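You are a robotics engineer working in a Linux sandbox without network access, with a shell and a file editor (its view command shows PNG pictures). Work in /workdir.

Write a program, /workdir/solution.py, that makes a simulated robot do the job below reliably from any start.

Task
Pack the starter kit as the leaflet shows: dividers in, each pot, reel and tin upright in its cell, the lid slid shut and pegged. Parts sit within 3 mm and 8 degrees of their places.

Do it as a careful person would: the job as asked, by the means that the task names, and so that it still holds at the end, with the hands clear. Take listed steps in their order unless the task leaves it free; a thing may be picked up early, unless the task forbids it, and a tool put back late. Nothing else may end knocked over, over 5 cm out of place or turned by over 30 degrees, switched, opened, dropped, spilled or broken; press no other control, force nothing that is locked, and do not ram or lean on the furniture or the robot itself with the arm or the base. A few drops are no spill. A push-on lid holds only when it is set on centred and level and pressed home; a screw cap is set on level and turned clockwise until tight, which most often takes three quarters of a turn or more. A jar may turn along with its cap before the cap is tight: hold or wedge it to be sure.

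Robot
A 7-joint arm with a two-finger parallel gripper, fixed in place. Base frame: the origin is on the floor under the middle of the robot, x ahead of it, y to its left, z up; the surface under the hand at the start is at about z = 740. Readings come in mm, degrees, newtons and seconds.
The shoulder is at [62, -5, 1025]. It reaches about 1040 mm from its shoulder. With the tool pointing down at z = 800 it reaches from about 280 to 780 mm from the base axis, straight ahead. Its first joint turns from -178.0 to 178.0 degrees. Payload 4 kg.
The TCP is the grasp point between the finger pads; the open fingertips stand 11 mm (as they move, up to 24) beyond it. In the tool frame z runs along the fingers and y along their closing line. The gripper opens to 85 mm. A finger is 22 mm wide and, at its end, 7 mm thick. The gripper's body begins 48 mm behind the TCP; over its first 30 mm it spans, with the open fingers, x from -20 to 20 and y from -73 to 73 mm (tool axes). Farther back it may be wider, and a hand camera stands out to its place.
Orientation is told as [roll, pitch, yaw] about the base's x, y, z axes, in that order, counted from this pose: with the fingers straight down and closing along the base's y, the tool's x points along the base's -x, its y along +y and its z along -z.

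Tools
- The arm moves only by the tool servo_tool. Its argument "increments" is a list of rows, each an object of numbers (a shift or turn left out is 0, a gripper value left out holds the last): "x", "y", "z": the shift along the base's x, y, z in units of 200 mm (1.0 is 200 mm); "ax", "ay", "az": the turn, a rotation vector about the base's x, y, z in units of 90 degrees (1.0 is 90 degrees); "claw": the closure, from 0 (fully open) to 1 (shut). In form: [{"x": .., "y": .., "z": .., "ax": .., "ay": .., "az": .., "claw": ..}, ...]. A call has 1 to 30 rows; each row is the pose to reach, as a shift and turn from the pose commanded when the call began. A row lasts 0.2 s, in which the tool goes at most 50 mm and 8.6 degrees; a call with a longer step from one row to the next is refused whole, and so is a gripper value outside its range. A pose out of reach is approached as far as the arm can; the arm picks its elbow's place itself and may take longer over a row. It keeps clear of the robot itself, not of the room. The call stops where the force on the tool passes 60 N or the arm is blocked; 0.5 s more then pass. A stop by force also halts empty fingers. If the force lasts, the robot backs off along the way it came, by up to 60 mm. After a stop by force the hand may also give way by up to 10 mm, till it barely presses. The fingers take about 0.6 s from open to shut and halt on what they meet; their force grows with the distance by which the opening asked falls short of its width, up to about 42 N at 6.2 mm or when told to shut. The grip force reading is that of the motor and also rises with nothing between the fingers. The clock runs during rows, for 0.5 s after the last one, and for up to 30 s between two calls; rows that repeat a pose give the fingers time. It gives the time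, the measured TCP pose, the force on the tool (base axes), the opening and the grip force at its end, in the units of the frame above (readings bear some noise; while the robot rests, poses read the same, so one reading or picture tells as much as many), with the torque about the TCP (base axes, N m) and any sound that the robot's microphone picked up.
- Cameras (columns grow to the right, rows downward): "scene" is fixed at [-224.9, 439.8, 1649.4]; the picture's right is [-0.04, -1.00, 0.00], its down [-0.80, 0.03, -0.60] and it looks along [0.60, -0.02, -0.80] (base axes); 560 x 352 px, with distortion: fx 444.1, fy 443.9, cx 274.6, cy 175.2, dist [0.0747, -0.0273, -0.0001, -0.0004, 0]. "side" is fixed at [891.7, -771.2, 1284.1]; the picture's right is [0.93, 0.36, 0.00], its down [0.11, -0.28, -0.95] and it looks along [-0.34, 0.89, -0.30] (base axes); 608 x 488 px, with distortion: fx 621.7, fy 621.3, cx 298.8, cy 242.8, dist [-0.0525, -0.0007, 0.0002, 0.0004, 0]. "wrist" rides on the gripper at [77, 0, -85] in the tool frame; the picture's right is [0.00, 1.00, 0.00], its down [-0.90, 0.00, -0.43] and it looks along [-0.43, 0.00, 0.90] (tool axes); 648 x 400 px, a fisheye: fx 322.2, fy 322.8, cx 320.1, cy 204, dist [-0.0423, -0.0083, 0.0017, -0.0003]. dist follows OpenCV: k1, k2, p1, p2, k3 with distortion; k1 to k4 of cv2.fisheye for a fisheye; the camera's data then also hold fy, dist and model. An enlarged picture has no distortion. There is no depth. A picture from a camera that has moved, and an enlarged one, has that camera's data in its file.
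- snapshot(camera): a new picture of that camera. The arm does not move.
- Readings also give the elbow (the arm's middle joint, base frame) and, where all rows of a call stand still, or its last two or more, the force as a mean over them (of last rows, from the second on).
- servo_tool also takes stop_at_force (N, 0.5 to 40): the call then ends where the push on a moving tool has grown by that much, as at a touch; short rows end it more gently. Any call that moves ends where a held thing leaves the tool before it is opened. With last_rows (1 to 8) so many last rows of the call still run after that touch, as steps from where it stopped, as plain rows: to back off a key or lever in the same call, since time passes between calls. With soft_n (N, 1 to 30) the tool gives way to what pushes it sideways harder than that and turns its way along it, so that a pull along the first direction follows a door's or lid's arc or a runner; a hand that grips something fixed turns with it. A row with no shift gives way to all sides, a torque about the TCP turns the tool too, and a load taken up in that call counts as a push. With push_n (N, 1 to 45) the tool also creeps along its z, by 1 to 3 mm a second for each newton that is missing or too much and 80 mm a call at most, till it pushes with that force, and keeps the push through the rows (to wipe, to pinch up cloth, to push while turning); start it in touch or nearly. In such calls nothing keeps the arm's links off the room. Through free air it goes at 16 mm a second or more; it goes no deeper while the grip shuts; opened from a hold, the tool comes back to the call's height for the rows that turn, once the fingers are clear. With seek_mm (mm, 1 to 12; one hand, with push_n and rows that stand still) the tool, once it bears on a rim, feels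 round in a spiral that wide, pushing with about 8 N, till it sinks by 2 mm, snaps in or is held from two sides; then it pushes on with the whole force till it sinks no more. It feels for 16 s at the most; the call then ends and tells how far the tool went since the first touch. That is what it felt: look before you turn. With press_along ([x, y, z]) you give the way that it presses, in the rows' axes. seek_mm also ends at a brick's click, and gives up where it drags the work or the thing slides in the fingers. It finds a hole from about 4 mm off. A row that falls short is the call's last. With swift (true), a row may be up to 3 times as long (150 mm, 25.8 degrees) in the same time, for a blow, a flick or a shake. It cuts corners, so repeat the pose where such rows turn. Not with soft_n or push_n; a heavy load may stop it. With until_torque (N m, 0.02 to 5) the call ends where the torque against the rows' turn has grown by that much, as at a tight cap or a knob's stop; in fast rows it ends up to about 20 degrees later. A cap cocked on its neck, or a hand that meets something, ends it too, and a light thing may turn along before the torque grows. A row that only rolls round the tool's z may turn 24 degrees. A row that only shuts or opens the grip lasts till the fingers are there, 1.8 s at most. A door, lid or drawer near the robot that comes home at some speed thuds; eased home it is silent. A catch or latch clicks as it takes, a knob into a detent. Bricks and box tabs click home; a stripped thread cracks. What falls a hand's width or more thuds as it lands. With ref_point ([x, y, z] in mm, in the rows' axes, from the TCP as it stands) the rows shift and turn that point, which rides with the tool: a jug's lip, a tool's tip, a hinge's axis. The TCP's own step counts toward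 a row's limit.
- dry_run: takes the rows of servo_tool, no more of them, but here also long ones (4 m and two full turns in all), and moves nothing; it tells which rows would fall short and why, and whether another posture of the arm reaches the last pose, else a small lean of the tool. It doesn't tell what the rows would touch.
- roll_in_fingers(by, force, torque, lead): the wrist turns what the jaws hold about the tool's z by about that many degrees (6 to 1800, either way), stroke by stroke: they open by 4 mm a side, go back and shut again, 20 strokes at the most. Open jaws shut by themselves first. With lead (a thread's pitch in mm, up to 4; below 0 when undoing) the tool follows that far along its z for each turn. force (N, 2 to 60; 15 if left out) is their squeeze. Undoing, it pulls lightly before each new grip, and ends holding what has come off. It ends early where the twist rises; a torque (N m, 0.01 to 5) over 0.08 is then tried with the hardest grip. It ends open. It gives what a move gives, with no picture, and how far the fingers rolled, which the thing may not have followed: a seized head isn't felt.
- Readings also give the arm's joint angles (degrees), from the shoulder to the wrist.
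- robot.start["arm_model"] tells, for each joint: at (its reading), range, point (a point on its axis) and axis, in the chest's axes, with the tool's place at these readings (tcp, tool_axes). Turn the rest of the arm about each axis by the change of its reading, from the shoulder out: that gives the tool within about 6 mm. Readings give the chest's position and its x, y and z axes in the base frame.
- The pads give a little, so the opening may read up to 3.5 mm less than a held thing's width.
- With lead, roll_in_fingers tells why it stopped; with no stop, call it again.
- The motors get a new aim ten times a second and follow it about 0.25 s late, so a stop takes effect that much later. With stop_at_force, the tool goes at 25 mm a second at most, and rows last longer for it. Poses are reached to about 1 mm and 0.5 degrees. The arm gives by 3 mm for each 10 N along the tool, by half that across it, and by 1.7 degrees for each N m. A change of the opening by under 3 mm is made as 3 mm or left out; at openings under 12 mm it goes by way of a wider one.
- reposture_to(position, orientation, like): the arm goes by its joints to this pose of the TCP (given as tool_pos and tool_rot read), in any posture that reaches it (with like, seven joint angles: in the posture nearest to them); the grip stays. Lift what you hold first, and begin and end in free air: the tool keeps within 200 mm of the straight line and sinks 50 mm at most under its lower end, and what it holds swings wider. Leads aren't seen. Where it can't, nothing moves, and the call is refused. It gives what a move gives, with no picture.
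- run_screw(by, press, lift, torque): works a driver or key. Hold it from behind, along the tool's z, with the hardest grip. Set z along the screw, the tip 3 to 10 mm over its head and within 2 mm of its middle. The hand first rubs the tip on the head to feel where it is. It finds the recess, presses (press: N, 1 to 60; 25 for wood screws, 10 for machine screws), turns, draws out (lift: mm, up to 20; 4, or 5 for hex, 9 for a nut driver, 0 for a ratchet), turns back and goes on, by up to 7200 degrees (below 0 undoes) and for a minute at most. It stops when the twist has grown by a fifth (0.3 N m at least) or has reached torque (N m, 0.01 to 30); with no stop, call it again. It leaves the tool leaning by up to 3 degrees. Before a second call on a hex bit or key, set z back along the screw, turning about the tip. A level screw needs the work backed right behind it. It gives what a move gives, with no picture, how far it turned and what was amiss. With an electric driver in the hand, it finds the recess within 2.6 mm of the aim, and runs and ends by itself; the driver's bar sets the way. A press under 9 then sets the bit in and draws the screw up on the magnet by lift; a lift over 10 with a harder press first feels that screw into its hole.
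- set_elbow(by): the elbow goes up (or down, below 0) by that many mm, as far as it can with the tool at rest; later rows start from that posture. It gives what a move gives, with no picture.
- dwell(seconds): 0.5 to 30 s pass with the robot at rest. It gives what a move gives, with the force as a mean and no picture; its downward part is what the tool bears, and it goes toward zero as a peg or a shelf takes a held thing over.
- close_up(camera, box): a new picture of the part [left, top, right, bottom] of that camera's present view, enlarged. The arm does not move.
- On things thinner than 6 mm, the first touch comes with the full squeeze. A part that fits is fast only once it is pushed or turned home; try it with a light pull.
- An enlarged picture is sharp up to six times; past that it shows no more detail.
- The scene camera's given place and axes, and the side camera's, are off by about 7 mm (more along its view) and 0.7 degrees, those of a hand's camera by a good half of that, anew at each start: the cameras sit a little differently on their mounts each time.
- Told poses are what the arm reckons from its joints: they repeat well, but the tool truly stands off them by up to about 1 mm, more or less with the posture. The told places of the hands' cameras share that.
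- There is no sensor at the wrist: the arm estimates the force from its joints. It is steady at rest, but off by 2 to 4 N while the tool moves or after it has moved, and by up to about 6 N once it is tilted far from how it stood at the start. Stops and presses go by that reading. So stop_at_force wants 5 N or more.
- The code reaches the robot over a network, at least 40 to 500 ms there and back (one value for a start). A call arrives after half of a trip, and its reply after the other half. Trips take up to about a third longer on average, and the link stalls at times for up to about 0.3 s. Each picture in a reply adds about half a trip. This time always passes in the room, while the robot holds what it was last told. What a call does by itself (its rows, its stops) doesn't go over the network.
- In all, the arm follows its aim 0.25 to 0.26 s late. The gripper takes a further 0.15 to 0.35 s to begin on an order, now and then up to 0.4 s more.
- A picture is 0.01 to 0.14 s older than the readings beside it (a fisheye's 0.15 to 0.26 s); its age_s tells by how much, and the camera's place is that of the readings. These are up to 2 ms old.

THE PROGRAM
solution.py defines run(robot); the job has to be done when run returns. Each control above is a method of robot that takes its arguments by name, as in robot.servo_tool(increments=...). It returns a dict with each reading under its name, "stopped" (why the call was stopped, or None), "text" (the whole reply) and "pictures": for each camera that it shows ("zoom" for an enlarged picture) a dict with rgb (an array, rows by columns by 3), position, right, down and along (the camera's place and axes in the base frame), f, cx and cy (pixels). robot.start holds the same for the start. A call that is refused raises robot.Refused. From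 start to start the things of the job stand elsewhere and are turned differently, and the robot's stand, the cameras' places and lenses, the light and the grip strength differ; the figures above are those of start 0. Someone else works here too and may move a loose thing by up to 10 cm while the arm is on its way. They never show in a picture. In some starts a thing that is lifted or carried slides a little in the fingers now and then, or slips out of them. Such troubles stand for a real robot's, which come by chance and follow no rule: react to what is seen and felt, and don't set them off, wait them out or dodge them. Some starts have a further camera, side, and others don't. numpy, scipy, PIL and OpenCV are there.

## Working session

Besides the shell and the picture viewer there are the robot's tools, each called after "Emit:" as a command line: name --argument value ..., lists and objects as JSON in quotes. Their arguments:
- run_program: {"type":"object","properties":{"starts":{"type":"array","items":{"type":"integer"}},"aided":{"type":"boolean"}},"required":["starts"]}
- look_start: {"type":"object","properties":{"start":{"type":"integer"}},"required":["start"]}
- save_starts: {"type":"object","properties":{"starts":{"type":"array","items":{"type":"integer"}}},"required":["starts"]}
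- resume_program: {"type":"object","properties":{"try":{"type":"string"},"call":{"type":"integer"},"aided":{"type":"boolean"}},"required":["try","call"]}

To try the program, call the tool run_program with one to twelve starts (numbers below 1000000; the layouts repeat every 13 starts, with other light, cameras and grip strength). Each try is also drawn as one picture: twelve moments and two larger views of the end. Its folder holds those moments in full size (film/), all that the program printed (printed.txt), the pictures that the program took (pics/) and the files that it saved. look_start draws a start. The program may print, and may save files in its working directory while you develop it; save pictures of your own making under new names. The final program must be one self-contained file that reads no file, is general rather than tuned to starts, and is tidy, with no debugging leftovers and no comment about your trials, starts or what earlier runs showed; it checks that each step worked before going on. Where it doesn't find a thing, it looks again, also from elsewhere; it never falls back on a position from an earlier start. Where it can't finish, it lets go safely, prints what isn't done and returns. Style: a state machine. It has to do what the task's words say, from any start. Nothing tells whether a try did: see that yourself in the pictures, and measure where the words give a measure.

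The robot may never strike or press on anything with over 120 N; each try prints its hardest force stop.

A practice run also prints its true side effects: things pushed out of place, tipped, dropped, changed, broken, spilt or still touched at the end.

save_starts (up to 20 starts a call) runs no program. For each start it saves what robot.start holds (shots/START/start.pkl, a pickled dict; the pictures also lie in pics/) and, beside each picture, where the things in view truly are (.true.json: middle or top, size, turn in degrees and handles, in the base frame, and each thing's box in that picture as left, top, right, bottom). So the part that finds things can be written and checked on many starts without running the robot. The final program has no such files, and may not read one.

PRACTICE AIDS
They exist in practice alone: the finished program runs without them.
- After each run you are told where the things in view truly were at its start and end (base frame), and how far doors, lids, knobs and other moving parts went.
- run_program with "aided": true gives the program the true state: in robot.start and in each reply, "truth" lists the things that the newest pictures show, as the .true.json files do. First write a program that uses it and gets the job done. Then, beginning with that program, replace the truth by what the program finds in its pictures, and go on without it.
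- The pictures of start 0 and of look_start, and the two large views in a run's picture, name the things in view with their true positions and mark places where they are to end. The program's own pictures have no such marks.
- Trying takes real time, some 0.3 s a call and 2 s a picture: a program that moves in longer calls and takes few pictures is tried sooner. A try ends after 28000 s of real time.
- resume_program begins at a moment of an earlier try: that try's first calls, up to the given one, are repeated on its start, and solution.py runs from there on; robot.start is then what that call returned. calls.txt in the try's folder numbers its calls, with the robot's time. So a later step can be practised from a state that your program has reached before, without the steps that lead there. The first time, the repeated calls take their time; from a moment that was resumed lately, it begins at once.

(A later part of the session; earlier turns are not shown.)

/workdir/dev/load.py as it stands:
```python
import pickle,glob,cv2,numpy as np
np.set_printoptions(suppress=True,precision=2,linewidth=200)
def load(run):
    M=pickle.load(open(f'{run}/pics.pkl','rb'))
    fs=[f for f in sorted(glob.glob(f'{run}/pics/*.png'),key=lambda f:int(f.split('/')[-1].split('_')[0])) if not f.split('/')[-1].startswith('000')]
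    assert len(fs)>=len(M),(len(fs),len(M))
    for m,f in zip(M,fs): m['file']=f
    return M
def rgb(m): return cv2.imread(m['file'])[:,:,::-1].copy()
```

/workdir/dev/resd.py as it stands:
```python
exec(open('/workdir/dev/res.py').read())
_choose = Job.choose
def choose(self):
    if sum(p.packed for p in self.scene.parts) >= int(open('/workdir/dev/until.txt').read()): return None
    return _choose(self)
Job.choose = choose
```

```bash
cd /workdir && cat dev/t32.py dev/t30.py dev/off.py dev/lay.py dev/lay.txt; cat lg.sh; ls runs | grep -c . ; ls -d runs/03*
```

```text
import os; os.environ['OMP_NUM_THREADS']='1'; os.environ['OPENBLAS_NUM_THREADS']='1'
exec(open('/workdir/dev/t25.py').read().split("if sys.argv")[0])
import multiprocessing as mp
cv2.setNumThreads(0)
def one(a):
    r,ks=a; out=[]; found={}
    for k,(r,ms,V,sc,part,lost) in enumerate(allcases([r])):
        if ks and k not in ks: continue
        old=int(r.split('/')[-1][:3])<22
        for p in sc.parts:
            if old and (r,sc.parts.index(p)) in found: p.pose=found[r,sc.parts.index(p)]
        t0=time.time(); h=Hunt(sc,part,V); merit,Q=h.find(lost); found[r,sc.parts.index(part)]=Q
        c=Q(part.shape.centre) if not isinstance(part.shape,(Lid,Peg)) else Q(Z*(12 if isinstance(part.shape,Lid) else 16))
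        nm={'peg':'locking','lid':'sliding'}.get(part.name,part.name.split()[0])
        ts=[t for t in ms[-1]['truth'] if nm in t['name']]; t=min(ts,key=lambda t:np.linalg.norm(c-t['centre']))
        out.append('%s:%d %-6s m %.2f %s tilt %3.0f true %3d %s %.0fs'%(r[5:],k,part.name[:6],merit,'box' if sc.in_box(c) else '   ',angle_between(Q.R[:,2],Z),t['tilt'],(c-t['centre']).round(0),time.time()-t0)+' sh %.2f col %.2f seen %.1f'%h.dbg)
    return out
jobs=[]
for a in sys.argv[1:]:
    r,_,ks=a.partition(':')
    for d in sorted(_g.glob('runs/'+r)): jobs+=[(d,[int(k)]) for k in ks.split(',')] if ks else [(d,None)]
with mp.Pool(os.cpu_count()) as p:
    for o in p.map(one,jobs,1): print('\n'.join(o))
exec(open('/workdir/dev/t25.py').read().split("if sys.argv")[0])
ims=[]
for a in sys.argv[1:]:
    r,k=a.split(':'); r,ms,V,sc,part,place=list(ecases(['runs/'+r]))[int(k)]
    h=Hunt(sc,part,V)
    for v,g in zip(V,h.gains):
        ims.append(cv2.resize(np.clip((g+0.4)*255,0,255).astype(np.uint8)[...,None].repeat(3,2),(324,324)))
    for v in V: ims.append(cv2.resize(np.clip(255*(v.raw[:,:,::-1]/255.*1.15)**0.85,0,255).astype(np.uint8),(324,324)))
sheet(ims,4)
# offline: load a checkpoint as a Job without a robot
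import glob as _g, pickle, sys, types, time
for _f in sorted(_g.glob("/workdir/src/*.py")): exec(compile("".join(l if not l.endswith("  #D\n") else "\n" for l in open(_f)),_f,"exec"))
class _U(pickle.Unpickler):
    def find_class(s, m, n):
        return globals()[n] if n in globals() and not m.startswith(('numpy','builtins','collections','scipy')) else super().find_class(m, n)
import io
def job_at(run, n):
    CK = pickle.load(open('/workdir/runs/%s/ck.pkl' % run, 'rb')); c = _U(io.BytesIO(CK[n])).load()
    job = Job.__new__(Job); job.scene = c['scene']; job.part = c['part']; job.middle = c['middle']; job.facing = c['facing']; job.visits = collections.Counter(); job.views = []; job.surveyed, job.rack_seen, job.box_placed = c['flags']
    job.hand = h = Hand.__new__(Hand); h.__dict__.update(c['hand']); h.scene = job.scene
    job.arm = h.arm = a = Arm.__new__(Arm); a.shoulder = c['shoulder']; a.aim = a.pose = c['aim']; a.width = 0
    return job, c['state']
exec(open('/workdir/dev/resd.py').read())
GROUPS = [l.strip() for l in open('/workdir/dev/lay.txt') if l.strip()]; LAY = []
for k, g in enumerate(GROUPS):
    try: os.close(os.open('/tmp/laylock%d' % k, os.O_CREAT | os.O_EXCL)); LAY = [l.strip().split('|') for l in g.split(';')]; break
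    except FileExistsError: pass
LOG.write('victims %s\n' % LAY)
_pick = Job.pick_pot
def pick_pot(self):
    hand, scene, part = self.hand, self.scene, self.part
    mine = [l for l in LAY if l[0] == part.name]
    if not mine: return _pick(self)
    LAY.remove(mine[0]); _, cell, yaw, tip = mine[0]
    base = scene.box @ next(p for p in scene.pots if p.name == cell).home if cell not in ('table', 'flip') else part.pose
    for cost, (hover, grasp), grip in self.grasps(part, part.pose):
        g = (grasp.inv() @ part.pose).inv()
        ts = [base @ level(Pot.centre + dict(table=8, flip=1).get(cell, 48) * Z, float(yaw) + e) @ Pose(R=turn(float(tip) * Y)) @ spin @ Pose(-Pot.centre) @ g for e in ((0, 180) if cell not in ('table', 'flip') else range(0, 360, 45)) for spin in spins(15)]
        r = hand.rank([(slant(t), [t]) for t in ts if slant(t) < 4], 52, but=[part])
        if r: break
    hand.travel(hover, opening=grip.opening); hand.take(part, grasp, grip.width); hand.rise(20); hand.travel(r[0][1][0])
    hand.release(14); hand.rise(40)
    if cell == 'flip': part.pose = turned_over(part.shape, part.pose.raised(-2)); print('DROPPED flip', part.name); return self.lift
    print('DROPPED', part.name, part.centre); part.doubt(); part.pose = None
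    return self.recover
Job.pick_pot = pick_pot
purple pot|purple pot|0|90; yellow pot|flip|0|90
clasp tin|flip|0|90; white reel|white reel|0|90
pink pot|pink pot|90|90
green pot|blue reel|0|90; red pot|red pot|90|90
#!/bin/bash
for f in "$@"; do echo "--- $f"; grep "Trouble\|Traceback\|Error\|reach \|short \[\|examined\|\] lift\|\] aside\|DROPPED\|\] drag\|Not done${MORE}" $f/log.txt | cut -c1-${W:-150}; done
138
runs/030_start200
runs/030_start201
runs/030_start202
runs/031_start301
runs/031_start302
runs/031_start303
runs/031_start304
runs/031_start305
runs/031_start306
runs/032_start301
runs/032_start302
runs/032_start304
runs/032_start305
runs/032_start306
runs/033_start301
runs/034_start307
runs/034_start308
runs/034_start309
runs/034_start310
runs/034_start311
runs/034_start312
runs/034_start313
runs/034_start314
runs/035_start313
runs/036_start313
runs/037_start315
runs/037_start316
runs/037_start317
runs/037_start318
```

```bash
cd /workdir && cat src/e_shapes.py src/f_scene.py
```

```text
# ---------------------------------------------------------------- the parts

def outline(solid, eye, change, crease=None, spacing=4.0):
    """The edges round a cuboid as seen from the eye; with crease also those within its outline."""
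    rows, corners = [], np.array([solid.low, solid.high])
    for (a, b, c), high_b, high_c in itertools.product(((0, 1, 2), (1, 0, 2), (2, 0, 1)), (0, 1), (0, 1)):
        ends = corners.copy()
        ends[:, b], ends[:, c] = corners[high_b, b], corners[high_c, c]
        faces = [np.eye(3)[b] * (2 * high_b - 1), np.eye(3)[c] * (2 * high_c - 1)]
        shown = [face for face in faces if face @ (eye - ends[0]) > 0]
        hidden = [face for face in faces if face @ (eye - ends[0]) <= 0]
        gap = min(spacing, (ends[1, a] - ends[0, a]) / 5)
        if len(shown) == 1:
            rows.append(edge(*ends, hidden[0], change, gap))
        elif len(shown) == 2 and crease is not None and shown[1][2] > 0:
            rows.append(edge(*ends, shown[0], crease, gap))
    return rows


def round_outline(radius, low, high, eye, change):
    """The outline of a cylinder about z as seen from the eye."""
    rows = []
    for z, outer in ((low, eye[2] < low), (high, eye[2] > high)):
        rim = ring(z * Z, radius, change, 48)
        facing = (rim[:, 6:9] * (eye - rim[:, :3])).sum(1) > 0
        rows.append(rim[facing != outer])
    if np.hypot(*eye[:2]) > 1.3 * radius:
        spread = np.degrees(np.arccos(radius / np.hypot(*eye[:2])))
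        for out in (direction(heading(eye) + spread), direction(heading(eye) - spread)):
            rows.append(edge(radius * out + low * Z, radius * out + high * Z, out, change, 2.0))
    return rows


# A way to hold a part: the hand's pose in the part's frame, the width that it grips, its opening before,
# how much higher it may stay, and how the part moves as the fingers shut.
Grip = collections.namedtuple("Grip", "cost pose width opening rise gives", defaults=(1.5, Pose()))

# A way to put a part down: its pose over a spot of the table, and that of the hand which takes it up next.
Rest = collections.namedtuple("Rest", "cost pose then", defaults=(None,))


class Box:
    """Origin on the table under its middle; x points to the open end with the peg hole."""
    RIM, LEDGE, FLOOR = 63.0, 52.0, 8.0
    HOLE = np.array([110.5, 0.0, LEDGE])
    OUTSIDE = Solid((-121.5, -61, 0), (121.5, 61, RIM))
    solids = [Solid((-121.5, 52, 0), (95.5, 61, RIM)), Solid((-121.5, -61, 0), (95.5, -52, RIM)),
              Solid((90, 56, 0), (121.5, 61, RIM)), Solid((90, -61, 0), (121.5, -56, RIM)),
              Solid((-121.5, -61, 0), (-116.5, 61, RIM)), Solid((-121.5, -61, 0), (-112.5, 61, LEDGE)),
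              Solid((99.5, -61, 0), (121.5, 61, LEDGE))]

    @classmethod
    def edges(cls, eye):
        rows = [edge((-121.5, -58, cls.RIM), (-121.5, 58, cls.RIM), -X, GREENER if eye[0] > -121 else DARKER),
                edge((-116.5, -50, cls.RIM), (-116.5, 50, cls.RIM), X, DARKER, 8),
                edge((-112.5, -50, cls.LEDGE), (-112.5, 50, cls.LEDGE), X, DARKER),
                edge((99.5, -50, cls.LEDGE), (99.5, 50, cls.LEDGE), -X, DARKER),
                edge((121.5, -53, cls.LEDGE), (121.5, 53, cls.LEDGE), X, GREENER if eye[0] < 121 else DARKER)]
        for side in (1, -1):
            rows.append(edge((-113, side * 52, cls.RIM), (92, side * 52, cls.RIM), -side * Y, DARKER, 6))
            rows.append(edge((-118, side * 61, cls.RIM), (118, side * 61, cls.RIM), side * Y,
                             GREENER if side * eye[1] < 64 else DARKER))
            if side * eye[1] > 70:
                rows.append(edge((-118, side * 61, 0), (118, side * 61, 0), side * Y, GREENER, 8))
        return np.vstack(rows)


class Rack:
    """Origin on the table under its middle; x runs along its slots."""
    solids = [Solid((-40, -70, 0), (40, 70, 5))]
    FILLED = Solid((-54, -70, 0), (54, 70, 33))
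    slots = [Pose((0, y, 5)) for y in (-54, -18, 18, 54)]

    @classmethod
    def edges(cls, eye):
        return np.vstack(outline(cls.solids[0], eye, LIGHTER))


class Divider:
    """Origin in the middle of its lower edge; x runs along it. The long one has notches on top, a short one below."""
    HEIGHT = 28.0
    centre, colour, distance = 14 * Z, "brown", 220

    def __init__(self, length, notches=(), change=GREENER):
        self.length, self.notches, self.change = length, notches, change
        self.bulk = self.solids = [Solid((-length / 2, -2, 0), (length / 2, 2, self.HEIGHT))]

    def over_wood(self):
        return Divider(self.length, self.notches, ANY)

    def edges(self, eye):
        rows = np.vstack(outline(self.bulk[0], eye, self.change, self.change))
        for x in self.notches:
            rows = rows[(np.abs(rows[:, 0] - x) > 6) | (rows[:, 2] < 20)]
        return rows

    def grips(self):
        """By its faces, from above or below; if it leans the fingers may right it. Or flat, by its edges."""
        places = [x for x in (0, 17, -17, 35, -35, 60, -60, 88, -88) if abs(x) < self.length / 2 - 14]
        for x, yaw, tilt in itertools.product(places, (0, 180), (0, 30, -30)):
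            cost = abs(x) / 20 + abs(tilt) / 15
            faces = pinch((x, 0, 9.5 + abs(tilt) / 6), yaw, tilt, 4, 0)
            for (more, side), lean in itertools.product(((0, Pose()), (17, Pose(2 * self.centre, turn(180 * X)))), (0, 20, -20)):
                yield Grip(cost + more + abs(lean) / 5, side @ faces, 4, 16 + 0.7 * abs(lean), 6,
                           side @ Pose(R=turn(lean * X)) @ side.inv())
            for side, opening in itertools.product((90, -90), (42, 34)):
                edges = Pose(self.centre, turn(side * X)) @ pinch((x, 0, -2), yaw, tilt, self.HEIGHT, 0)
                yield Grip(cost + 50 - opening / 8, edges, self.HEIGHT, opening, 3.5 + abs(tilt) / 5)

    def rests(self):
        """Upright. Or flat on top of a pot, where the fingers can get round it. Or aslant, to topple over."""
        yield Rest(0, Pose())
        for side in (1, -1):
            lying = Pose(42 * Z, turn(side * 90 * X)) @ Pose(-self.centre)
            for x, yaw in itertools.product((35, -35), (0, 180)):
                yield Rest(2, lying, lying @ Pose(R=turn(-side * 20 * X)) @ pinch((x, 0, 9.5), yaw, 0, 4, 0))
            yield Rest(8, Pose(14 * Z, turn(side * 150 * X)) @ Pose(-self.centre))


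class Round:
    """What pots and the peg share: they are gripped across their axis and turned in quarter turns."""
    TILTS = ((0, -40, 4.4), (0, 50, -3.7), (0, 0, 0), (3, -125, 2.5), (3.5, 130, -2.5), (6, 90, 0), (6, -90, 0), (10, 180, 0))
    solids, distance = [], 170

    def grips(self):
        width = 2 * self.radius
        for spin, (cost, tilt, offset), z, play in itertools.product(spins(15), self.TILTS, self.waists, (16, 8, 4)):
            yield Grip(cost + abs(z - self.waists[0]) / 8 + (16 - play) / 3, pinch(z * Z, 0, tilt, width, 3, offset),
                       width, width + play, self.radius / 4, spin)

    def rests(self):
        for end in ENDS:
            lying = Pose(self.radius * Z, turn(90 * Y)) @ end @ Pose(-self.centre)
            yield Rest(4, lying, pinch(self.radius * Z, 0, 50, 2 * self.radius, 3))
        yield Rest(10, Pose(self.height * Z, turn(180 * X)))


class Rim:
    """The edge round a pot's top: all that shows of it in its cell."""
    solids = []

    def __init__(self, radius, height, change):
        self.rows = ring(height * Z, radius, change, 48)

    def edges(self, eye):
        return self.rows


class Pot(Round):
    """A pot, reel or tin. Origin in the middle of its foot."""
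    radius, waists, centre = 19.0, (20.0, 7.0, 32.0), 20 * Z

    def __init__(self, name):
        self.is_reel, self.is_tin = "reel" in name, "tin" in name
        self.colour, self.height = ("white", 38.0) if self.is_tin else (name.split()[0], 40.0)
        self.rounding = 0.0 if self.is_reel else 1.3
        self.bulk = [Column(self.radius, self.height)]
        self.tops = [Rim(self.radius, self.height - self.rounding, ANY)] + [Rim(17.8, self.height, DARKER)] * self.is_tin

    def edges(self, eye):
        """Seen from below, a clear pot shows the outline of its beads."""
        if -eye[2] > np.hypot(*eye[:2]) and not (self.is_reel or self.is_tin):
            return ring(2 * Z, 16.6, ANY, 48)
        return np.vstack(round_outline(self.radius, self.rounding, self.height - self.rounding, eye, ANY))

    def grips(self):
        """Lying in a cell, it offers only its ends."""
        yield from super().grips()
        for spin, tilt in itertools.product(spins(15), (90, -90)):
            ends = pinch(self.height / 2 * Z, 0, 90, self.height, 0) @ level((0, 0, 0), tilt)
            yield Grip(6, ends, self.height, self.height + 7, 12, spin)

    def rests(self):
        yield Rest(0, Pose())
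        yield from super().rests()


class Lid:
    """Origin in the middle of its underside; x points to the end with the ring."""
    NOSE, HALF_WIDTH = -119.0, 55.5
    RING = np.array([108.0, 0.0, 4.0])
    KNOB = pinch((0, 0, 6), 0, 0, 14, 0)
    centre, colour, distance = 14 * Z, "brown", 260
    solids = [Solid((-24, -6.3, 4), (24, 6.3, 22.5))]
    bulk = [Solid((NOSE, -HALF_WIDTH, 0), (-NOSE, HALF_WIDTH, 5)), Solid((-25, -7, 4), (25, 7, 24))]

    def edges(self, eye):
        rows = outline(self.solids[0], eye, GREENER) + [ring(self.RING, 7, BLUER, 16)]
        for inset, change in ((0, LIGHTER), (2.8, DARKER)):
            nose, tail, side = -113 + inset, 119 - inset, 54.5 - inset
            rows += [edge((nose, -50, 4), (nose, 50, 4), -X, change),
                     edge((tail, -50, 4), (tail, 50, 4), X, change),
                     edge((-108, side, 4), (114, side, 4), Y, change),
                     edge((-108, -side, 4), (114, -side, 4), -Y, change)]
        return np.vstack(rows)

    def grips(self):
        """By its knob, across it or end to end; the fingers may turn it a little as they shut."""
        for x, yaw, tilt, skew in itertools.product((0, 12, -12), range(0, 360, 90), range(0, 60, 5), (0, 8, -8)):
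            width = 50 if yaw % 180 else 14
            if width == 14 or not x:
                pose = tips_above(pinch((x, 0, 12), yaw, tilt, width, 6), width, 5.5)
                yield Grip(tilt / 20 + abs(x) / 6 + abs(skew) / 3 + width / 25, pose, width, width + 24,
                           gives=level((0, 0, 0), skew))

    def rests(self):
        return [Rest(0, Pose(), end @ self.KNOB) for end in ENDS]


class Peg(Round):
    """Origin on the tip of its shaft; z runs to its head."""
    radius, waists, height = 8.0, (22.5,), 32.0
    centre, colour = 25 * Z, "brass"
    bulk = [Column(3, 18), Column(radius, 14, Pose(18 * Z))]

    def edges(self, eye):
        return np.vstack(round_outline(self.radius, 18, 30.8, eye, BLUER) + round_outline(3, 1.5, 17, eye, ANY))


class Part:
    """A thing to pack. home is its place in the box, pose where it was last seen (None if lost).

    A part is in doubt if it may have fallen over; lost_at is where to look for it first.
    """

    def __init__(self, name, shape, home):
        self.name, self.shape, self.home = name, shape, home
        self.pose = self.lost_at = None
        self.packed = self.in_doubt = self.handled = False

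    @property
    def centre(self):
        return self.pose(self.shape.centre)

    def doubt(self):
        self.in_doubt = True
        self.lost_at = self.lost_at if self.pose is None else self.centre


def kit_parts():
    """The parts and their places, in the order of the leaflet."""
    parts = [Part("long divider", Divider(211, (-54, 0, 54)), level((-6.5, 0, Box.FLOOR)))]
    parts += [Part("short divider", Divider(103), level((x, 0, Box.FLOOR), 90)) for x in (-60.5, -6.5, 47.5)]
    rows = {27: ("purple pot", "green pot", "yellow pot", "red pot"),
            -27: ("clasp tin", "blue reel", "white reel", "pink pot")}
    parts += [Part(name, Pot(name), level((x, y, Box.FLOOR)))
              for y, names in rows.items() for x, name in zip((74.5, 20.5, -33.5, -87.5), names)]
    return parts + [Part("lid", Lid(), level((2.5, 0, Box.LEDGE))), Part("peg", Peg(), level(Box.HOLE - 14 * Z))]


# ---------------------------------------------------------------- what is known of the table

RACK = Solid((-40, -70, 0), (40, 70, 13))
PEG_BLOCK = Solid((-20, -20, 0), (20, 20, 22))
LEAFLET = [Solid((-213, -2, -3), (213, 297, 2), Pose(R=turn(63 * X))), Solid((-213, 0, 0), (213, 200, 5))]


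def hand_balls(opening):
    """The hand as rows of a point in the tool frame and a radius."""
    tip, half = tip_length(opening), opening / 2
    finger = [(x, half + y, tip - z, 0) for x in (-11, 0, 11) for y in (0, 7.5) for z in (12, 24, 37)]
    finger += [(x, half + y, tip, 0) for x in np.linspace(-11, 11, 7) for y in (0, 3.75, 7.5)]
    finger += [(x, half + 13, tip - z, 0) for x in (-7.3, 0, 7.3) for z in (6, 16, 26, 37)]
    finger += [(x, y, z, 13) for x in (-7, 7) for y, z in
               ((half + 10, tip - 50), (half / 2 + 36, tip / 2 - 52), (half / 4 + 50, -62))]
    body = [(0, 0, -z, 41) for z in (88, 120)] + [(0, 0, -z, 48) for z in (160, 200, 250, 310)]
    body += [(89, y, -95, 25) for y in (-12, 12)] + [(66, y, -150, 27) for y in (-22, 22)]
    body += [(-41, y, -z, 20) for y in (-12, 12) for z in (90, 110)]
    return np.vstack([finger, np.array(finger) * [1, -1, 1, 1], body])


def bulk_balls(bulk, pose=Pose()):
    points = pose(np.vstack([body.points() for body in bulk]))
    return np.c_[points, np.zeros(len(points))]


def footprint(bulk, pose=Pose()):
    """Points on the table's level under the bodies."""
    points = pose(np.vstack([body.points(10) for body in bulk])) * [1, 1, 0]
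    return np.unique(np.round(points / 2), axis=0) * 2


def clearance(poses, balls, bodies):
    """For each pose, the least gap between the balls and the bodies (or the table, for all but points)."""
    points = np.array([pose(balls[:, :3]) for pose in poses])
    gaps = np.where(balls[:, 3] > 0, points[..., 2] - TABLE, np.inf)
    for body in bodies:
        gaps = np.minimum(gaps, body.distance(points))
    return (gaps - balls[:, 3]).min(1)


def bodies_of(parts):
    return [body.placed(part.pose) for part in parts if part.pose is not None for body in part.shape.bulk]


class Scene:
    """Where the things were last seen."""

    def __init__(self):
        self.parts = kit_parts()
        self.dividers, self.pots, (self.lid, self.peg) = self.parts[:4], self.parts[4:-2], self.parts[-2:]
        self.box = self.rack = self.peg_block = self.leaflet = self.table = None
        self.reserved = []

    def move_box(self, pose):
        for part in self.parts:
            if part.packed:
                part.pose = pose @ self.box.inv() @ part.pose
        self.box = pose

    def things(self, but=()):
        """The bodies of all known things but the given parts; Box stands for the box with what is packed."""
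        fixtures = [([RACK], self.rack), ([PEG_BLOCK], self.peg_block), (LEAFLET, self.leaflet),
                    (Box.solids, None if Box in but else self.box)]
        return ([body.placed(pose) for bodies, pose in fixtures if pose is not None for body in bodies]
                + bodies_of(part for part in self.parts if part not in but and not (part.packed and Box in but)))

    def obstacles(self, but=()):
        return self.things(but) + ([] if self.table is None else [self.table])

    def walls(self):
        return [solid.placed(self.box) for solid in Box.solids]

    def in_box(self, point):
        return bool((np.abs(self.box.inv()(point)[:2]) < Box.OUTSIDE.high[:2]).all())

    def ground(self, point):
        """The height of what a thing would rest on there."""
        if self.rack is not None and RACK.placed(self.rack).distance(np.r_[point[:2], TABLE + 5]) < 0:
            return TABLE + RACK.high[2]
        return TABLE + self.in_box(point) * (Box.LEDGE + 4 if self.lid.packed else Box.FLOOR)

    def divided(self):
        return all(divider.packed for divider in self.dividers)

    def astray(self, but):
        """Is there another part in the box that has not been packed?"""
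        return any(part.pose and not part.packed and self.in_box(part.centre) for part in self.parts if part is not but)

    def loose_pots(self):
        return [pot for pot in self.pots if pot.pose is not None and not self.in_box(pot.centre)]

    def gap(self, points, but=()):
        """For points on the table: how far it is to the nearest thing."""
        bodies = self.obstacles(but) + self.reserved + ([] if Box in but else [Box.OUTSIDE.placed(self.box)])
        return np.min([body.distance(points + 3 * Z) for body in bodies], 0)

    def room(self, points, but=()):
        """For points on the table: how far it is to the nearest thing, to clutter or to the table's edge."""
        return np.minimum(self.gap(points, but), self.table.margin(points))
```

```bash
cd /workdir && python dev/t30.py 037_start315:0 037_start318:0 ; cat dev/t25.py | head -40; MORE='\|result\|clear \|victims\|likeness' W=135 ./lg.sh runs/037_start315 runs/037_start318
```

```text
exec(open('/workdir/dev/t20.py').read().split("if __name__")[0])
def ecases(rs):
    for r in rs:
        M,vw=opened(r); CK=cks(r)
        for n,c in CK.items():
            if c.get('place') is not None:
                ms=[m for m in M if m['n']<=n][-4:]; sc=c['scene']
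                for p in sc.parts: p.shape=next(q.shape for q in kit_parts() if q.name==p.name)
                yield r,ms,[vw(m) for m in ms],sc,c['part'],c['place']
def allcases(rs):
    for r in rs: yield from (cases([r]) if int(r.split('/')[-1][:3])<22 else ecases([r]))
if sys.argv[0].endswith('t25.py'):
    out=[]; found={}
    for r,ms,V,sc,part,lost in allcases(sys.argv[1:]):
        for p in sc.parts:
            if (r,sc.parts.index(p)) in found and int(r.split('/')[-1][:3])<22: p.pose=found[r,sc.parts.index(p)]
        h=Hunt(sc,part,V); merit,Q=h.find(lost); found[r,sc.parts.index(part)]=Q
        out.append((r,ms,sc,part,merit,Q))
    pickle.dump(out,open('/tmp/found.pkl','wb'))
--- runs/037_start315
victims [['purple pot', 'purple pot', '0', '90'], ['yellow pot', 'flip', '0', '90']]
[51 108s] result long divider at [-0.6  0. ] yaw 0 tilt 0 z [748.0, 776.0]
[70 145s] result short divider at [ 0.4 -0.3] yaw -1 tilt 0 z [748.0, 776.0]
[89 183s] result short divider at [0.1 0.8] yaw 0 tilt 0 z [748.0, 776.0]
[109 225s] result short divider at [-0.1 -0.1] yaw 1 tilt 0 z [748.0, 776.0]
[118 249s] DROPPED purple pot [367.1 335.1 815.7]
[146 317s] likeness -9.30 -16.96
[146 317s] examined [367.1 335.1 760. ] merit 0.39 at [370.7 331.8 767. ] tilt 90 box | err [ 4.7 -3.2  0. ] true tilt 90
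[146 317s] Trouble: the purple pot was not found.
[173 410s] likeness -11.02 -14.46
[173 410s] examined [369.2 335.3 760. ] merit 0.45 at [377.6 337.4 767.4] tilt 102 box | err [11.6  2.4  0.4] true tilt 90
[173 410s] Trouble: the purple pot was not found.
[199 500s] likeness -11.01 -12.88
[199 500s] examined [368.8 335.4 760. ] merit 0.56 at [376.8 336.6 767.1] tilt 98 box | err [10.8  1.6  0.1] true tilt 90
[199 500s] Trouble: the purple pot was not found.
[226 590s] likeness -11.01 -14.97
[226 590s] examined [368.9 333.9 760. ] merit 0.53 at [377.2 337.1 768.7] tilt 102 box | err [11.2  2.1  1.7] true tilt 90
[226 590s] Trouble: the purple pot was not found.
[254 660s] likeness -14.66 -12.04
[254 660s] examined [369.6 335.  760. ] merit 0.55 at [376.5 337.1 770.1] tilt 101 box | err [10.5  2.1  3.1] true tilt 90
[254 660s] Trouble: the purple pot was not found.
[283 732s] likeness -13.45 -13.96
[283 732s] examined [368.4 335.2 760. ] merit 0.51 at [375.9 336.9 769.5] tilt 82 box | err [9.9 1.9 2.5] true tilt 90
[283 732s] Trouble: the purple pot was not found.
[310 804s] likeness -12.99 -16.40
[310 804s] examined [368.9 333.3 760. ] merit 0.45 at [374.7 334.5 768.2] tilt 90 box | err [ 8.7 -0.5  1.2] true tilt 90
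[310 804s] Trouble: the purple pot was not found.
[338 876s] likeness -14.01 -9.03
[338 876s] examined [369.4 335.7 760. ] merit 0.41 at [373.4 337.1 767. ] tilt 90 box | err [7.4 2.1 0. ] true tilt 90
[338 876s] Trouble: the purple pot was not found.
[365 946s] likeness -12.79 -12.57
[365 946s] examined [370.3 336.3 760. ] merit 0.55 at [376.9 337.3 768.3] tilt 101 box | err [10.9  2.3  1.3] true tilt 90
[365 946s] Trouble: the purple pot was not found.
[392 1016s] likeness -13.65 -13.64
[392 1016s] examined [368.3 333.6 760. ] merit 0.48 at [374.8 337.6 771.1] tilt 80 box | err [8.8 2.6 4.1] true tilt 90
[392 1016s] Trouble: the purple pot was not found.
[419 1086s] likeness -11.95 -12.95
[419 1086s] examined [369.5 335.1 760. ] merit 0.48 at [376.3 336.9 768.4] tilt 98 box | err [10.3  1.9  1.4] true tilt 90
[419 1086s] Trouble: the purple pot was not found.
[446 1155s] likeness -10.64 -13.57
[446 1155s] examined [368.6 335.5 760. ] merit 0.39 at [374.9 339.1 767.6] tilt 99 box | err [8.9 4.1 0.6] true tilt 90
[446 1155s] Trouble: the purple pot was not found.
[447 1166s] Not done: purple pot, green pot, yellow pot, red pot, clasp tin, blue reel, white reel, pink pot, lid, peg.
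--- runs/037_start318
victims [['green pot', 'blue reel', '0', '90'], ['red pot', 'red pot', '90', '90']]
[52 116s] result long divider at [-0.5 -0.7] yaw 0 tilt 0 z [748.0, 776.0]
[71 155s] result short divider at [0.1 0.6] yaw -1 tilt 0 z [748.0, 776.0]
[91 195s] result short divider at [0.1 0.1] yaw 0 tilt 0 z [748.0, 776.0]
[99 209s] Trouble: the short divider slipped out of the fingers.
[125 266s] likeness 12.68 2.21
[125 266s] examined [545.2 182.8 760. ] merit 1.48 at [544.1 138.5 751.9] tilt 84  | err [ 0.1  0.5 -0.1] true tilt 84
[125 266s] lift 48.4 lean 12 28.0 42 [ 17.  -21.9  14. ] [0.0, 1.0, -0.0]
[129 281s] Trouble: the fingers did not close on the short divider.
[156 353s] likeness 2.11 10.81
[156 353s] examined [544.1 138.5 760. ] merit 1.57 at [476.8 146.3 742. ] tilt 90  | err [-0.2  1.3  0. ] true tilt 90
[158 361s] lift 46.0 lean 0 28.0 42 [  0.  -21.9  14. ] [0.0, 1.0, -0.0]
[164 372s] aside [209.1 496.3 782. ] [0.0, -1.0, 0.0] lean 0
[171 388s] lift 20.2 lean 70 4 30.0 [35.   0.  33.9] [0.0, 0.0, -1.0]
[177 402s] aside [124.9 551.1 740. ] [0.0, 0.0, 1.0] lean 0
[201 455s] result short divider at [0.  0.3] yaw 0 tilt 0 z [748.0, 776.0]
[216 480s] result purple pot at [-0.1 -0.8] yaw 72 tilt 0 z [748.0, 788.0] seen [ 0.4 -0.2] colour 0.92
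[225 506s] DROPPED green pot [471.  401.2 816.1]
[251 572s] examined [471.  401.2 760. ] merit 0.65 at [478.1 401.7 769.6] tilt 14 box | err [ 5.1 -0.3  1.6] true tilt 180
[251 572s] lift 9.9 lean 14 38.0 54.0 [ 0.   0.  51.9] [0.0, 0.0, -1.0]
[255 594s] aside [318.1 491.2 740. ] [0.0, 0.0, 1.0] lean 0
[271 630s] examined [318.1 491.2 760. ] merit 0.92 at [313.8 492.1 760. ] tilt 0  | err [-0.2  0.1  0. ] true tilt 180
[281 662s] examined [476.7 406.1 760. ] merit 0.92 at [313.2 492.7 760. ] tilt 180  | err [-0.8  0.7  0. ] true tilt 180
[294 692s] result green pot at [ 1.5 -2.4] yaw -48 tilt 180 z [748.0, 788.0] seen [ 1.7 -2.8] colour 0.25
[302 705s] result green pot at [ 0.6 -0.3] yaw -48 tilt 180 z [748.0, 788.0] seen [ 0.6 -0.5] colour 0.61
[315 730s] result yellow pot at [-0.1 -0.1] yaw -45 tilt 0 z [748.0, 788.0] seen [ 0.7 -0.2] colour 0.92
[326 765s] DROPPED red pot [499.6 282.8 816. ]
[354 835s] likeness -5.05 -7.63
[354 835s] examined [499.6 282.8 760. ] merit 0.62 at [503.9 276.7 779.6] tilt 86 box | err [ 4.9 -5.3 12.6] true tilt 90
[354 835s] Trouble: the red pot was not found.
[383 909s] likeness -6.57 -2.64
[383 909s] examined [497.6 284.7 760. ] merit 0.77 at [498.3 281.9 767. ] tilt 90 box | err [-0.7 -0.1  0. ] true tilt 90
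[383 909s] clear short divider True
[383 909s] lift 5.2 lean 0 4 16.0 [-17.    0.   33.9] [0.0, 0.0, -1.0]
[387 930s] aside [306.5 469.1 740. ] [0.0, 0.0, 1.0] lean 0
[391 941s] clear yellow pot True
[397 956s] aside [528.9 457.3 740. ] [0.0, 0.0, 1.0] lean 0
[402 970s] drag [-5.6  6.8  0. ] [498.3 281.9 787. ]
[419 1005s] likeness -5.67 -2.40
[419 1005s] examined [498.3 281.9 760. ] merit 0.80 at [493.  288.1 767. ] tilt 90 box | err [-1.   0.1  0. ] true tilt 90
[419 1005s] lift 21.3 lean 30 38.0 46.0 [-19.9   0.   20. ] [1.0, 0.0, -0.0]
[423 1024s] aside [690.8  38.3 759. ] [-1.0, 0.0, 0.0] lean 0
[448 1080s] result short divider at [ 0.2 -0.4] yaw -1 tilt 0 z [748.0, 776.0]
[463 1104s] result yellow pot at [0.1 0.1] yaw -21 tilt 0 z [748.0, 788.0] seen [-0.3  0.6] colour 0.75
[465 1108s] lift 2.0 lean 40 38.0 54.0 [17.6  0.  29.9] [-0.8, 0.0, -0.6]
[471 1120s] aside [687.3  58.  740. ] [0.0, 0.0, 1.0] lean 50
[487 1160s] examined [687.3  58.  760. ] merit 1.23 at [687.7  59.  760. ] tilt 0  | err [-0.3  1.   0. ] true tilt 0
[500 1186s] result red pot at [0.2 0. ] yaw -36 tilt 0 z [748.0, 788.0] seen [-0.3  0.3] colour 0.92
[513 1212s] result clasp tin at [ 0.7 -0.4] yaw 89 tilt 0 z [748.0, 786.0] seen [ 1.2 -0.3] colour 0.92
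[526 1234s] result blue reel at [0.1 0.3] yaw 3 tilt 0 z [748.0, 788.0] seen [0.6 0. ] colour 0.86
[540 1263s] result white reel at [0.2 0.2] yaw 40 tilt 0 z [748.0, 788.0] seen [0.2 0.4] colour 0.92
[554 1287s] result pink pot at [ 1.8 -1.1] yaw 53 tilt 0 z [748.0, 788.0] seen [ 1.4 -0.7] colour 0.92
```

View /workdir/v/m.png

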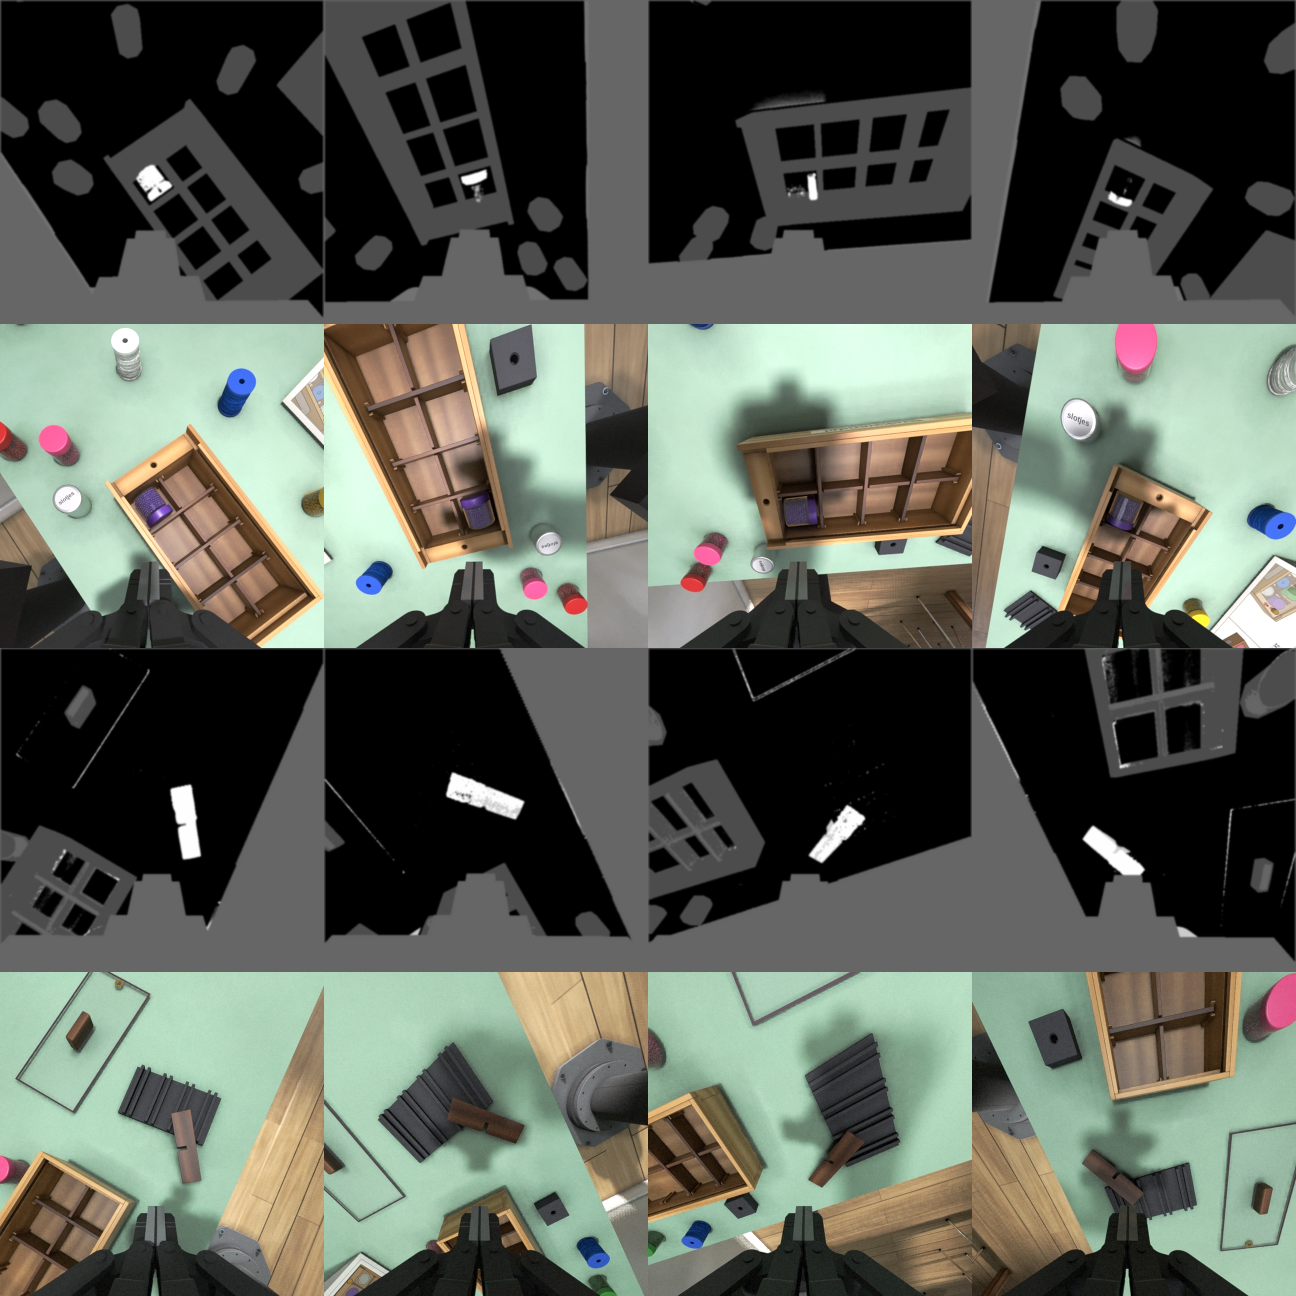

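```bash
cd /workdir && cat dev/t20.py | head -60; cat dev/lib.py | head -60; cat dev/spy.py
```

```text
exec(open('/workdir/dev/lib.py').read())
import sys,time,types
mod=sys.modules['__main__']
class U(pickle.Unpickler):
    def find_class(s,m,n): return globals()[n] if 'run_path' in m else super().find_class(m,n)
import io
def cks(r): return {n:U(io.BytesIO(b)).load() for n,b in pickle.load(open(r+'/ck.pkl','rb')).items()}
def cases(rs):
    for r in rs:
        M,vw=opened(r); CK=cks(r); D=[m for m in M if m['tag'].startswith('drop')]
        for k in range(0,len(D)-3,4):
            ms=D[k:k+4]; c=CK[ms[-1]['n']]; sc=c['scene']; part=c['part']
            for p in sc.parts: p.shape=next(q.shape for q in kit_parts() if q.name==p.name)
            lost=np.array(re.findall(r'dropped \w+ ?\w* \[([^\]]*)\]',open(r+'/log.txt').read())[k//4].split(),float)
            yield r,ms,[vw(m) for m in ms],sc,part,lost
def crop(v,im,c,size,px=230):
    p=v.project(c); s=int(size*v.focal/np.linalg.norm(v.camera.p-c))
    return cv2.resize(cv2.getRectSubPix(im,(2*s,2*s),(float(p[0]),float(p[1]))),(px,px),interpolation=cv2.INTER_AREA)
if __name__=='__main__' and sys.argv[0].endswith('t20.py'):
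    ims=[]; found={}
    for r,ms,V,sc,part,lost in cases(sys.argv[1:]):
        for p in sc.parts:
            if (r,sc.parts.index(p)) in found: p.pose=found[r,sc.parts.index(p)]
        t0=time.time(); h=Hunt(sc,part,V); S=h.seeds(lost,400,4); t1=time.time(); P,col=h.climb(S); t2=time.time()
        if P is None: print(r,part.name,'none'); continue
        shape=part.shape.over_wood() if isinstance(part.shape,Divider) else part.shape
        Q,sh=fit(shape,P,V,ANY_WAY,reach=2.5,solids=sc.walls()); found[r,sc.parts.index(part)]=Q
        ts=[t for t in ms[-1]['truth'] if part.name.split()[0] in t['name']]; t=min(ts,key=lambda t:np.linalg.norm(Q(shape.centre)-t['centre']))
        print(r[-2:],part.name,len(S),'%.1f %.1fs'%(t1-t0,t2-t1),'col %.2f share %.2f'%(col,sh),(P(shape.centre)-t['centre']).round(1),(Q(shape.centre)-t['centre']).round(1),'tilt %.0f %.0f true %d'%(angle_between(P.R[:,2],Z),angle_between(Q.R[:,2],Z),t['tilt']),'z',t['centre'][2])
        ims.append(crop(V[1],draw(V[1],shape,Q,sc.walls(),gain=1.4),Q(shape.centre),shape.length*.65 if isinstance(shape,Divider) else 40))
    sheet(ims,6)
import glob as _g
from scipy.optimize import least_squares
for _f in sorted(_g.glob("/workdir/src/[a-g]_*.py")): exec(compile("".join(l if not l.endswith("  #D\n") or "dbg" in l else "\n" for l in open(_f)),_f,"exec"))
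exec(open('/workdir/dev/load.py').read())
def hand(m): return Pose(m['tool_pos'],Rotation.from_euler('xyz',m['tool_rot'],degrees=True).as_matrix()@FINGERS_DOWN)
def view(m,col=None,mount=None):
    v=View(dict(m['pic'],rgb=rgb(m)),hand(m),m['width']); v.raw=rgb(m); v.m=m
    if col is not None: v.balance(col)
    if mount is not None: v.correct(mount)
    return v
def tru(m,name,k=0): return [t for t in m['truth'] if name in t['name']][k]
def tpose(t): return level([*t['centre'][:2],t['foot_top_z'][0]],t['yaw'])
def draw(v,shape,pose,solids=(),im=None,gain=1.0):
    im=np.clip(255*(v.raw[:,:,::-1]/255.*gain)**0.8,0,255).astype(np.uint8).copy() if im is None else im
    s=Sighting(v,shape,pose,1.2,solids)
    if len(s.places):
        off,w=s.match(0.5)
        for p,o,k in zip(s.pixels,off,w):
            good=k>0.5 and abs(o)<0.3*s.scale+0.7
            cv2.circle(im,(int(p[0]*16),int(p[1]*16)),16,(255,255,0) if good else (255,0,255),-1,cv2.LINE_AA,4)
    return im
def sheet(ims,cols,sc=1,out='/workdir/v/m.png'):
    ims=[cv2.resize(i,None,fx=sc,fy=sc,interpolation=cv2.INTER_AREA if sc<1 else cv2.INTER_CUBIC) for i in ims]
    H=max(i.shape[0] for i in ims);W=max(i.shape[1] for i in ims);M=np.zeros(((len(ims)+cols-1)//cols*H,cols*W,3),np.uint8)
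    for k,i in enumerate(ims): M[k//cols*H:k//cols*H+i.shape[0],k%cols*W:k%cols*W+i.shape[1]]=i
    cv2.imwrite(out,M)
class Geo:
    """regress edge offsets on outward and z shifts per edge group"""
    def __init__(s): s.d={}
    def add(s,v,shape,P,key,solids=()):
        g=Sighting(v,shape,P,1.5,solids)
        if not len(g.places): return
        off,w=g.match(0.7)
        a=((v.project(P(g.places+0.1*g.rows[:,6:9]))-g.pixels)*g.normals).sum(1)*10/g.scale
        b=((v.project(P(g.places+0.1*Z))-g.pixels)*g.normals).sum(1)*10/g.scale
        for row,o,k,aa,bb in zip(g.rows,off/g.scale,w,a,b): s.d.setdefault(key(row),[]).append((o,k,aa,bb))
    def show(s):
        for k,v in sorted(s.d.items(),key=str):
            v=np.array(v); g=v[v[:,1]>.5]
            if len(g)<10: print(k,len(v),'few'); continue
            x=least_squares(lambda x:np.r_[g[:,2:]@x-g[:,0],x[1]*.2],[0,0],loss='cauchy',f_scale=.2)
            print(k,len(v),'found %.2f'%(len(g)/len(v)),'med %.2f'%np.median(g[:,0]),'out,dz',x.x,'res %.2f'%np.median(np.abs(x.fun)))
def linekey(row): return ('x %.1f z %.1f'%(row[0],row[2]) if abs(row[6])>.99 else 'y %.1f z %.1f'%(row[1],row[2]) if abs(row[7])>.99 else 'ring z %.1f'%row[2])+' c%.1f'%row[9]
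def survey(r,k=0,cal=True):
    M=load(r); S=[m for m in M if m['tag']=='survey']; col=np.median(np.vstack([view(m).table_colour() for m in S[:4]]),0)
    mount=np.zeros(6)
    if cal:
        import re
        for l in open(r+'/log.txt'):
            g=re.search(r'calib \[([^\]]*)\]',l)
            if g: mount=np.array(g.group(1).split(),float)
    T={}
    for m in S[4*k:4*k+4]:
        for t in m['truth']: T[(t['name'],tuple(t['centre']))]=t
    return [view(m,col,mount) for m in S[4*k:4*k+4]],list(T.values())
import re
def mount_of(r):
    mt=np.zeros(6)
    for l in open(r+'/log.txt'):
        g=re.search(r'calib \[([^\]]*)\]',l)


import pickle, time, traceback, builtins
np.set_printoptions(suppress=True, precision=1, linewidth=220)
LOG = open('log.txt', 'w')
class Spy:
    me = None; verbose = False
    def __init__(s, robot):
        s.r = robot; s.start = robot.start; s.Refused = robot.Refused; s.truth = robot.start.get('truth', []); s.last = robot.start
        s.known = s.truth; s.pics = []; s.tag = ''; s.n = 0; Spy.me = s; s.state = robot.start
    def __getattr__(s, n):
        def f(**k):
            r = getattr(s.r, n)(**k); s.truth = r.get('truth', s.truth); s.truth = s.truth + [t for t in s.known if t['name'] not in [u['name'] for u in s.truth]]; s.known = s.truth; s.last = r; s.n += 1
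            if 'tool_pos' in r: s.state = r
            if Spy.verbose and n == 'servo_tool': print('TEXT', [{a: round(b, 3) for a, b in row.items()} for row in k['increments']][-2:], r['text'][:700]) if s.n in (4, 5, 7) else None
            if r.get('stopped'): print('  stop:', r['stopped'][:110])
            for cam, p in r.get('pictures', {}).items():
                s.pics.append(dict(n=s.n, tag=s.tag, cam=cam, pic={a: b for a, b in p.items() if a != 'rgb'}, truth=s.truth,
                                   **{a: s.state[a] for a in ('tool_pos', 'tool_rot', 'width', 'time_s')}))
                pickle.dump(s.pics, open('pics.pkl', 'wb'))
            return r
        return f
def print(*a):
    s = Spy.me
    LOG.write(('[%d %.0fs] ' % (s.n, s.state['time_s']) if s else '') + ' '.join(map(str, a)) + '\n'); LOG.flush()
def true(name): return [t for t in Spy.me.truth if name in t['name']]
```

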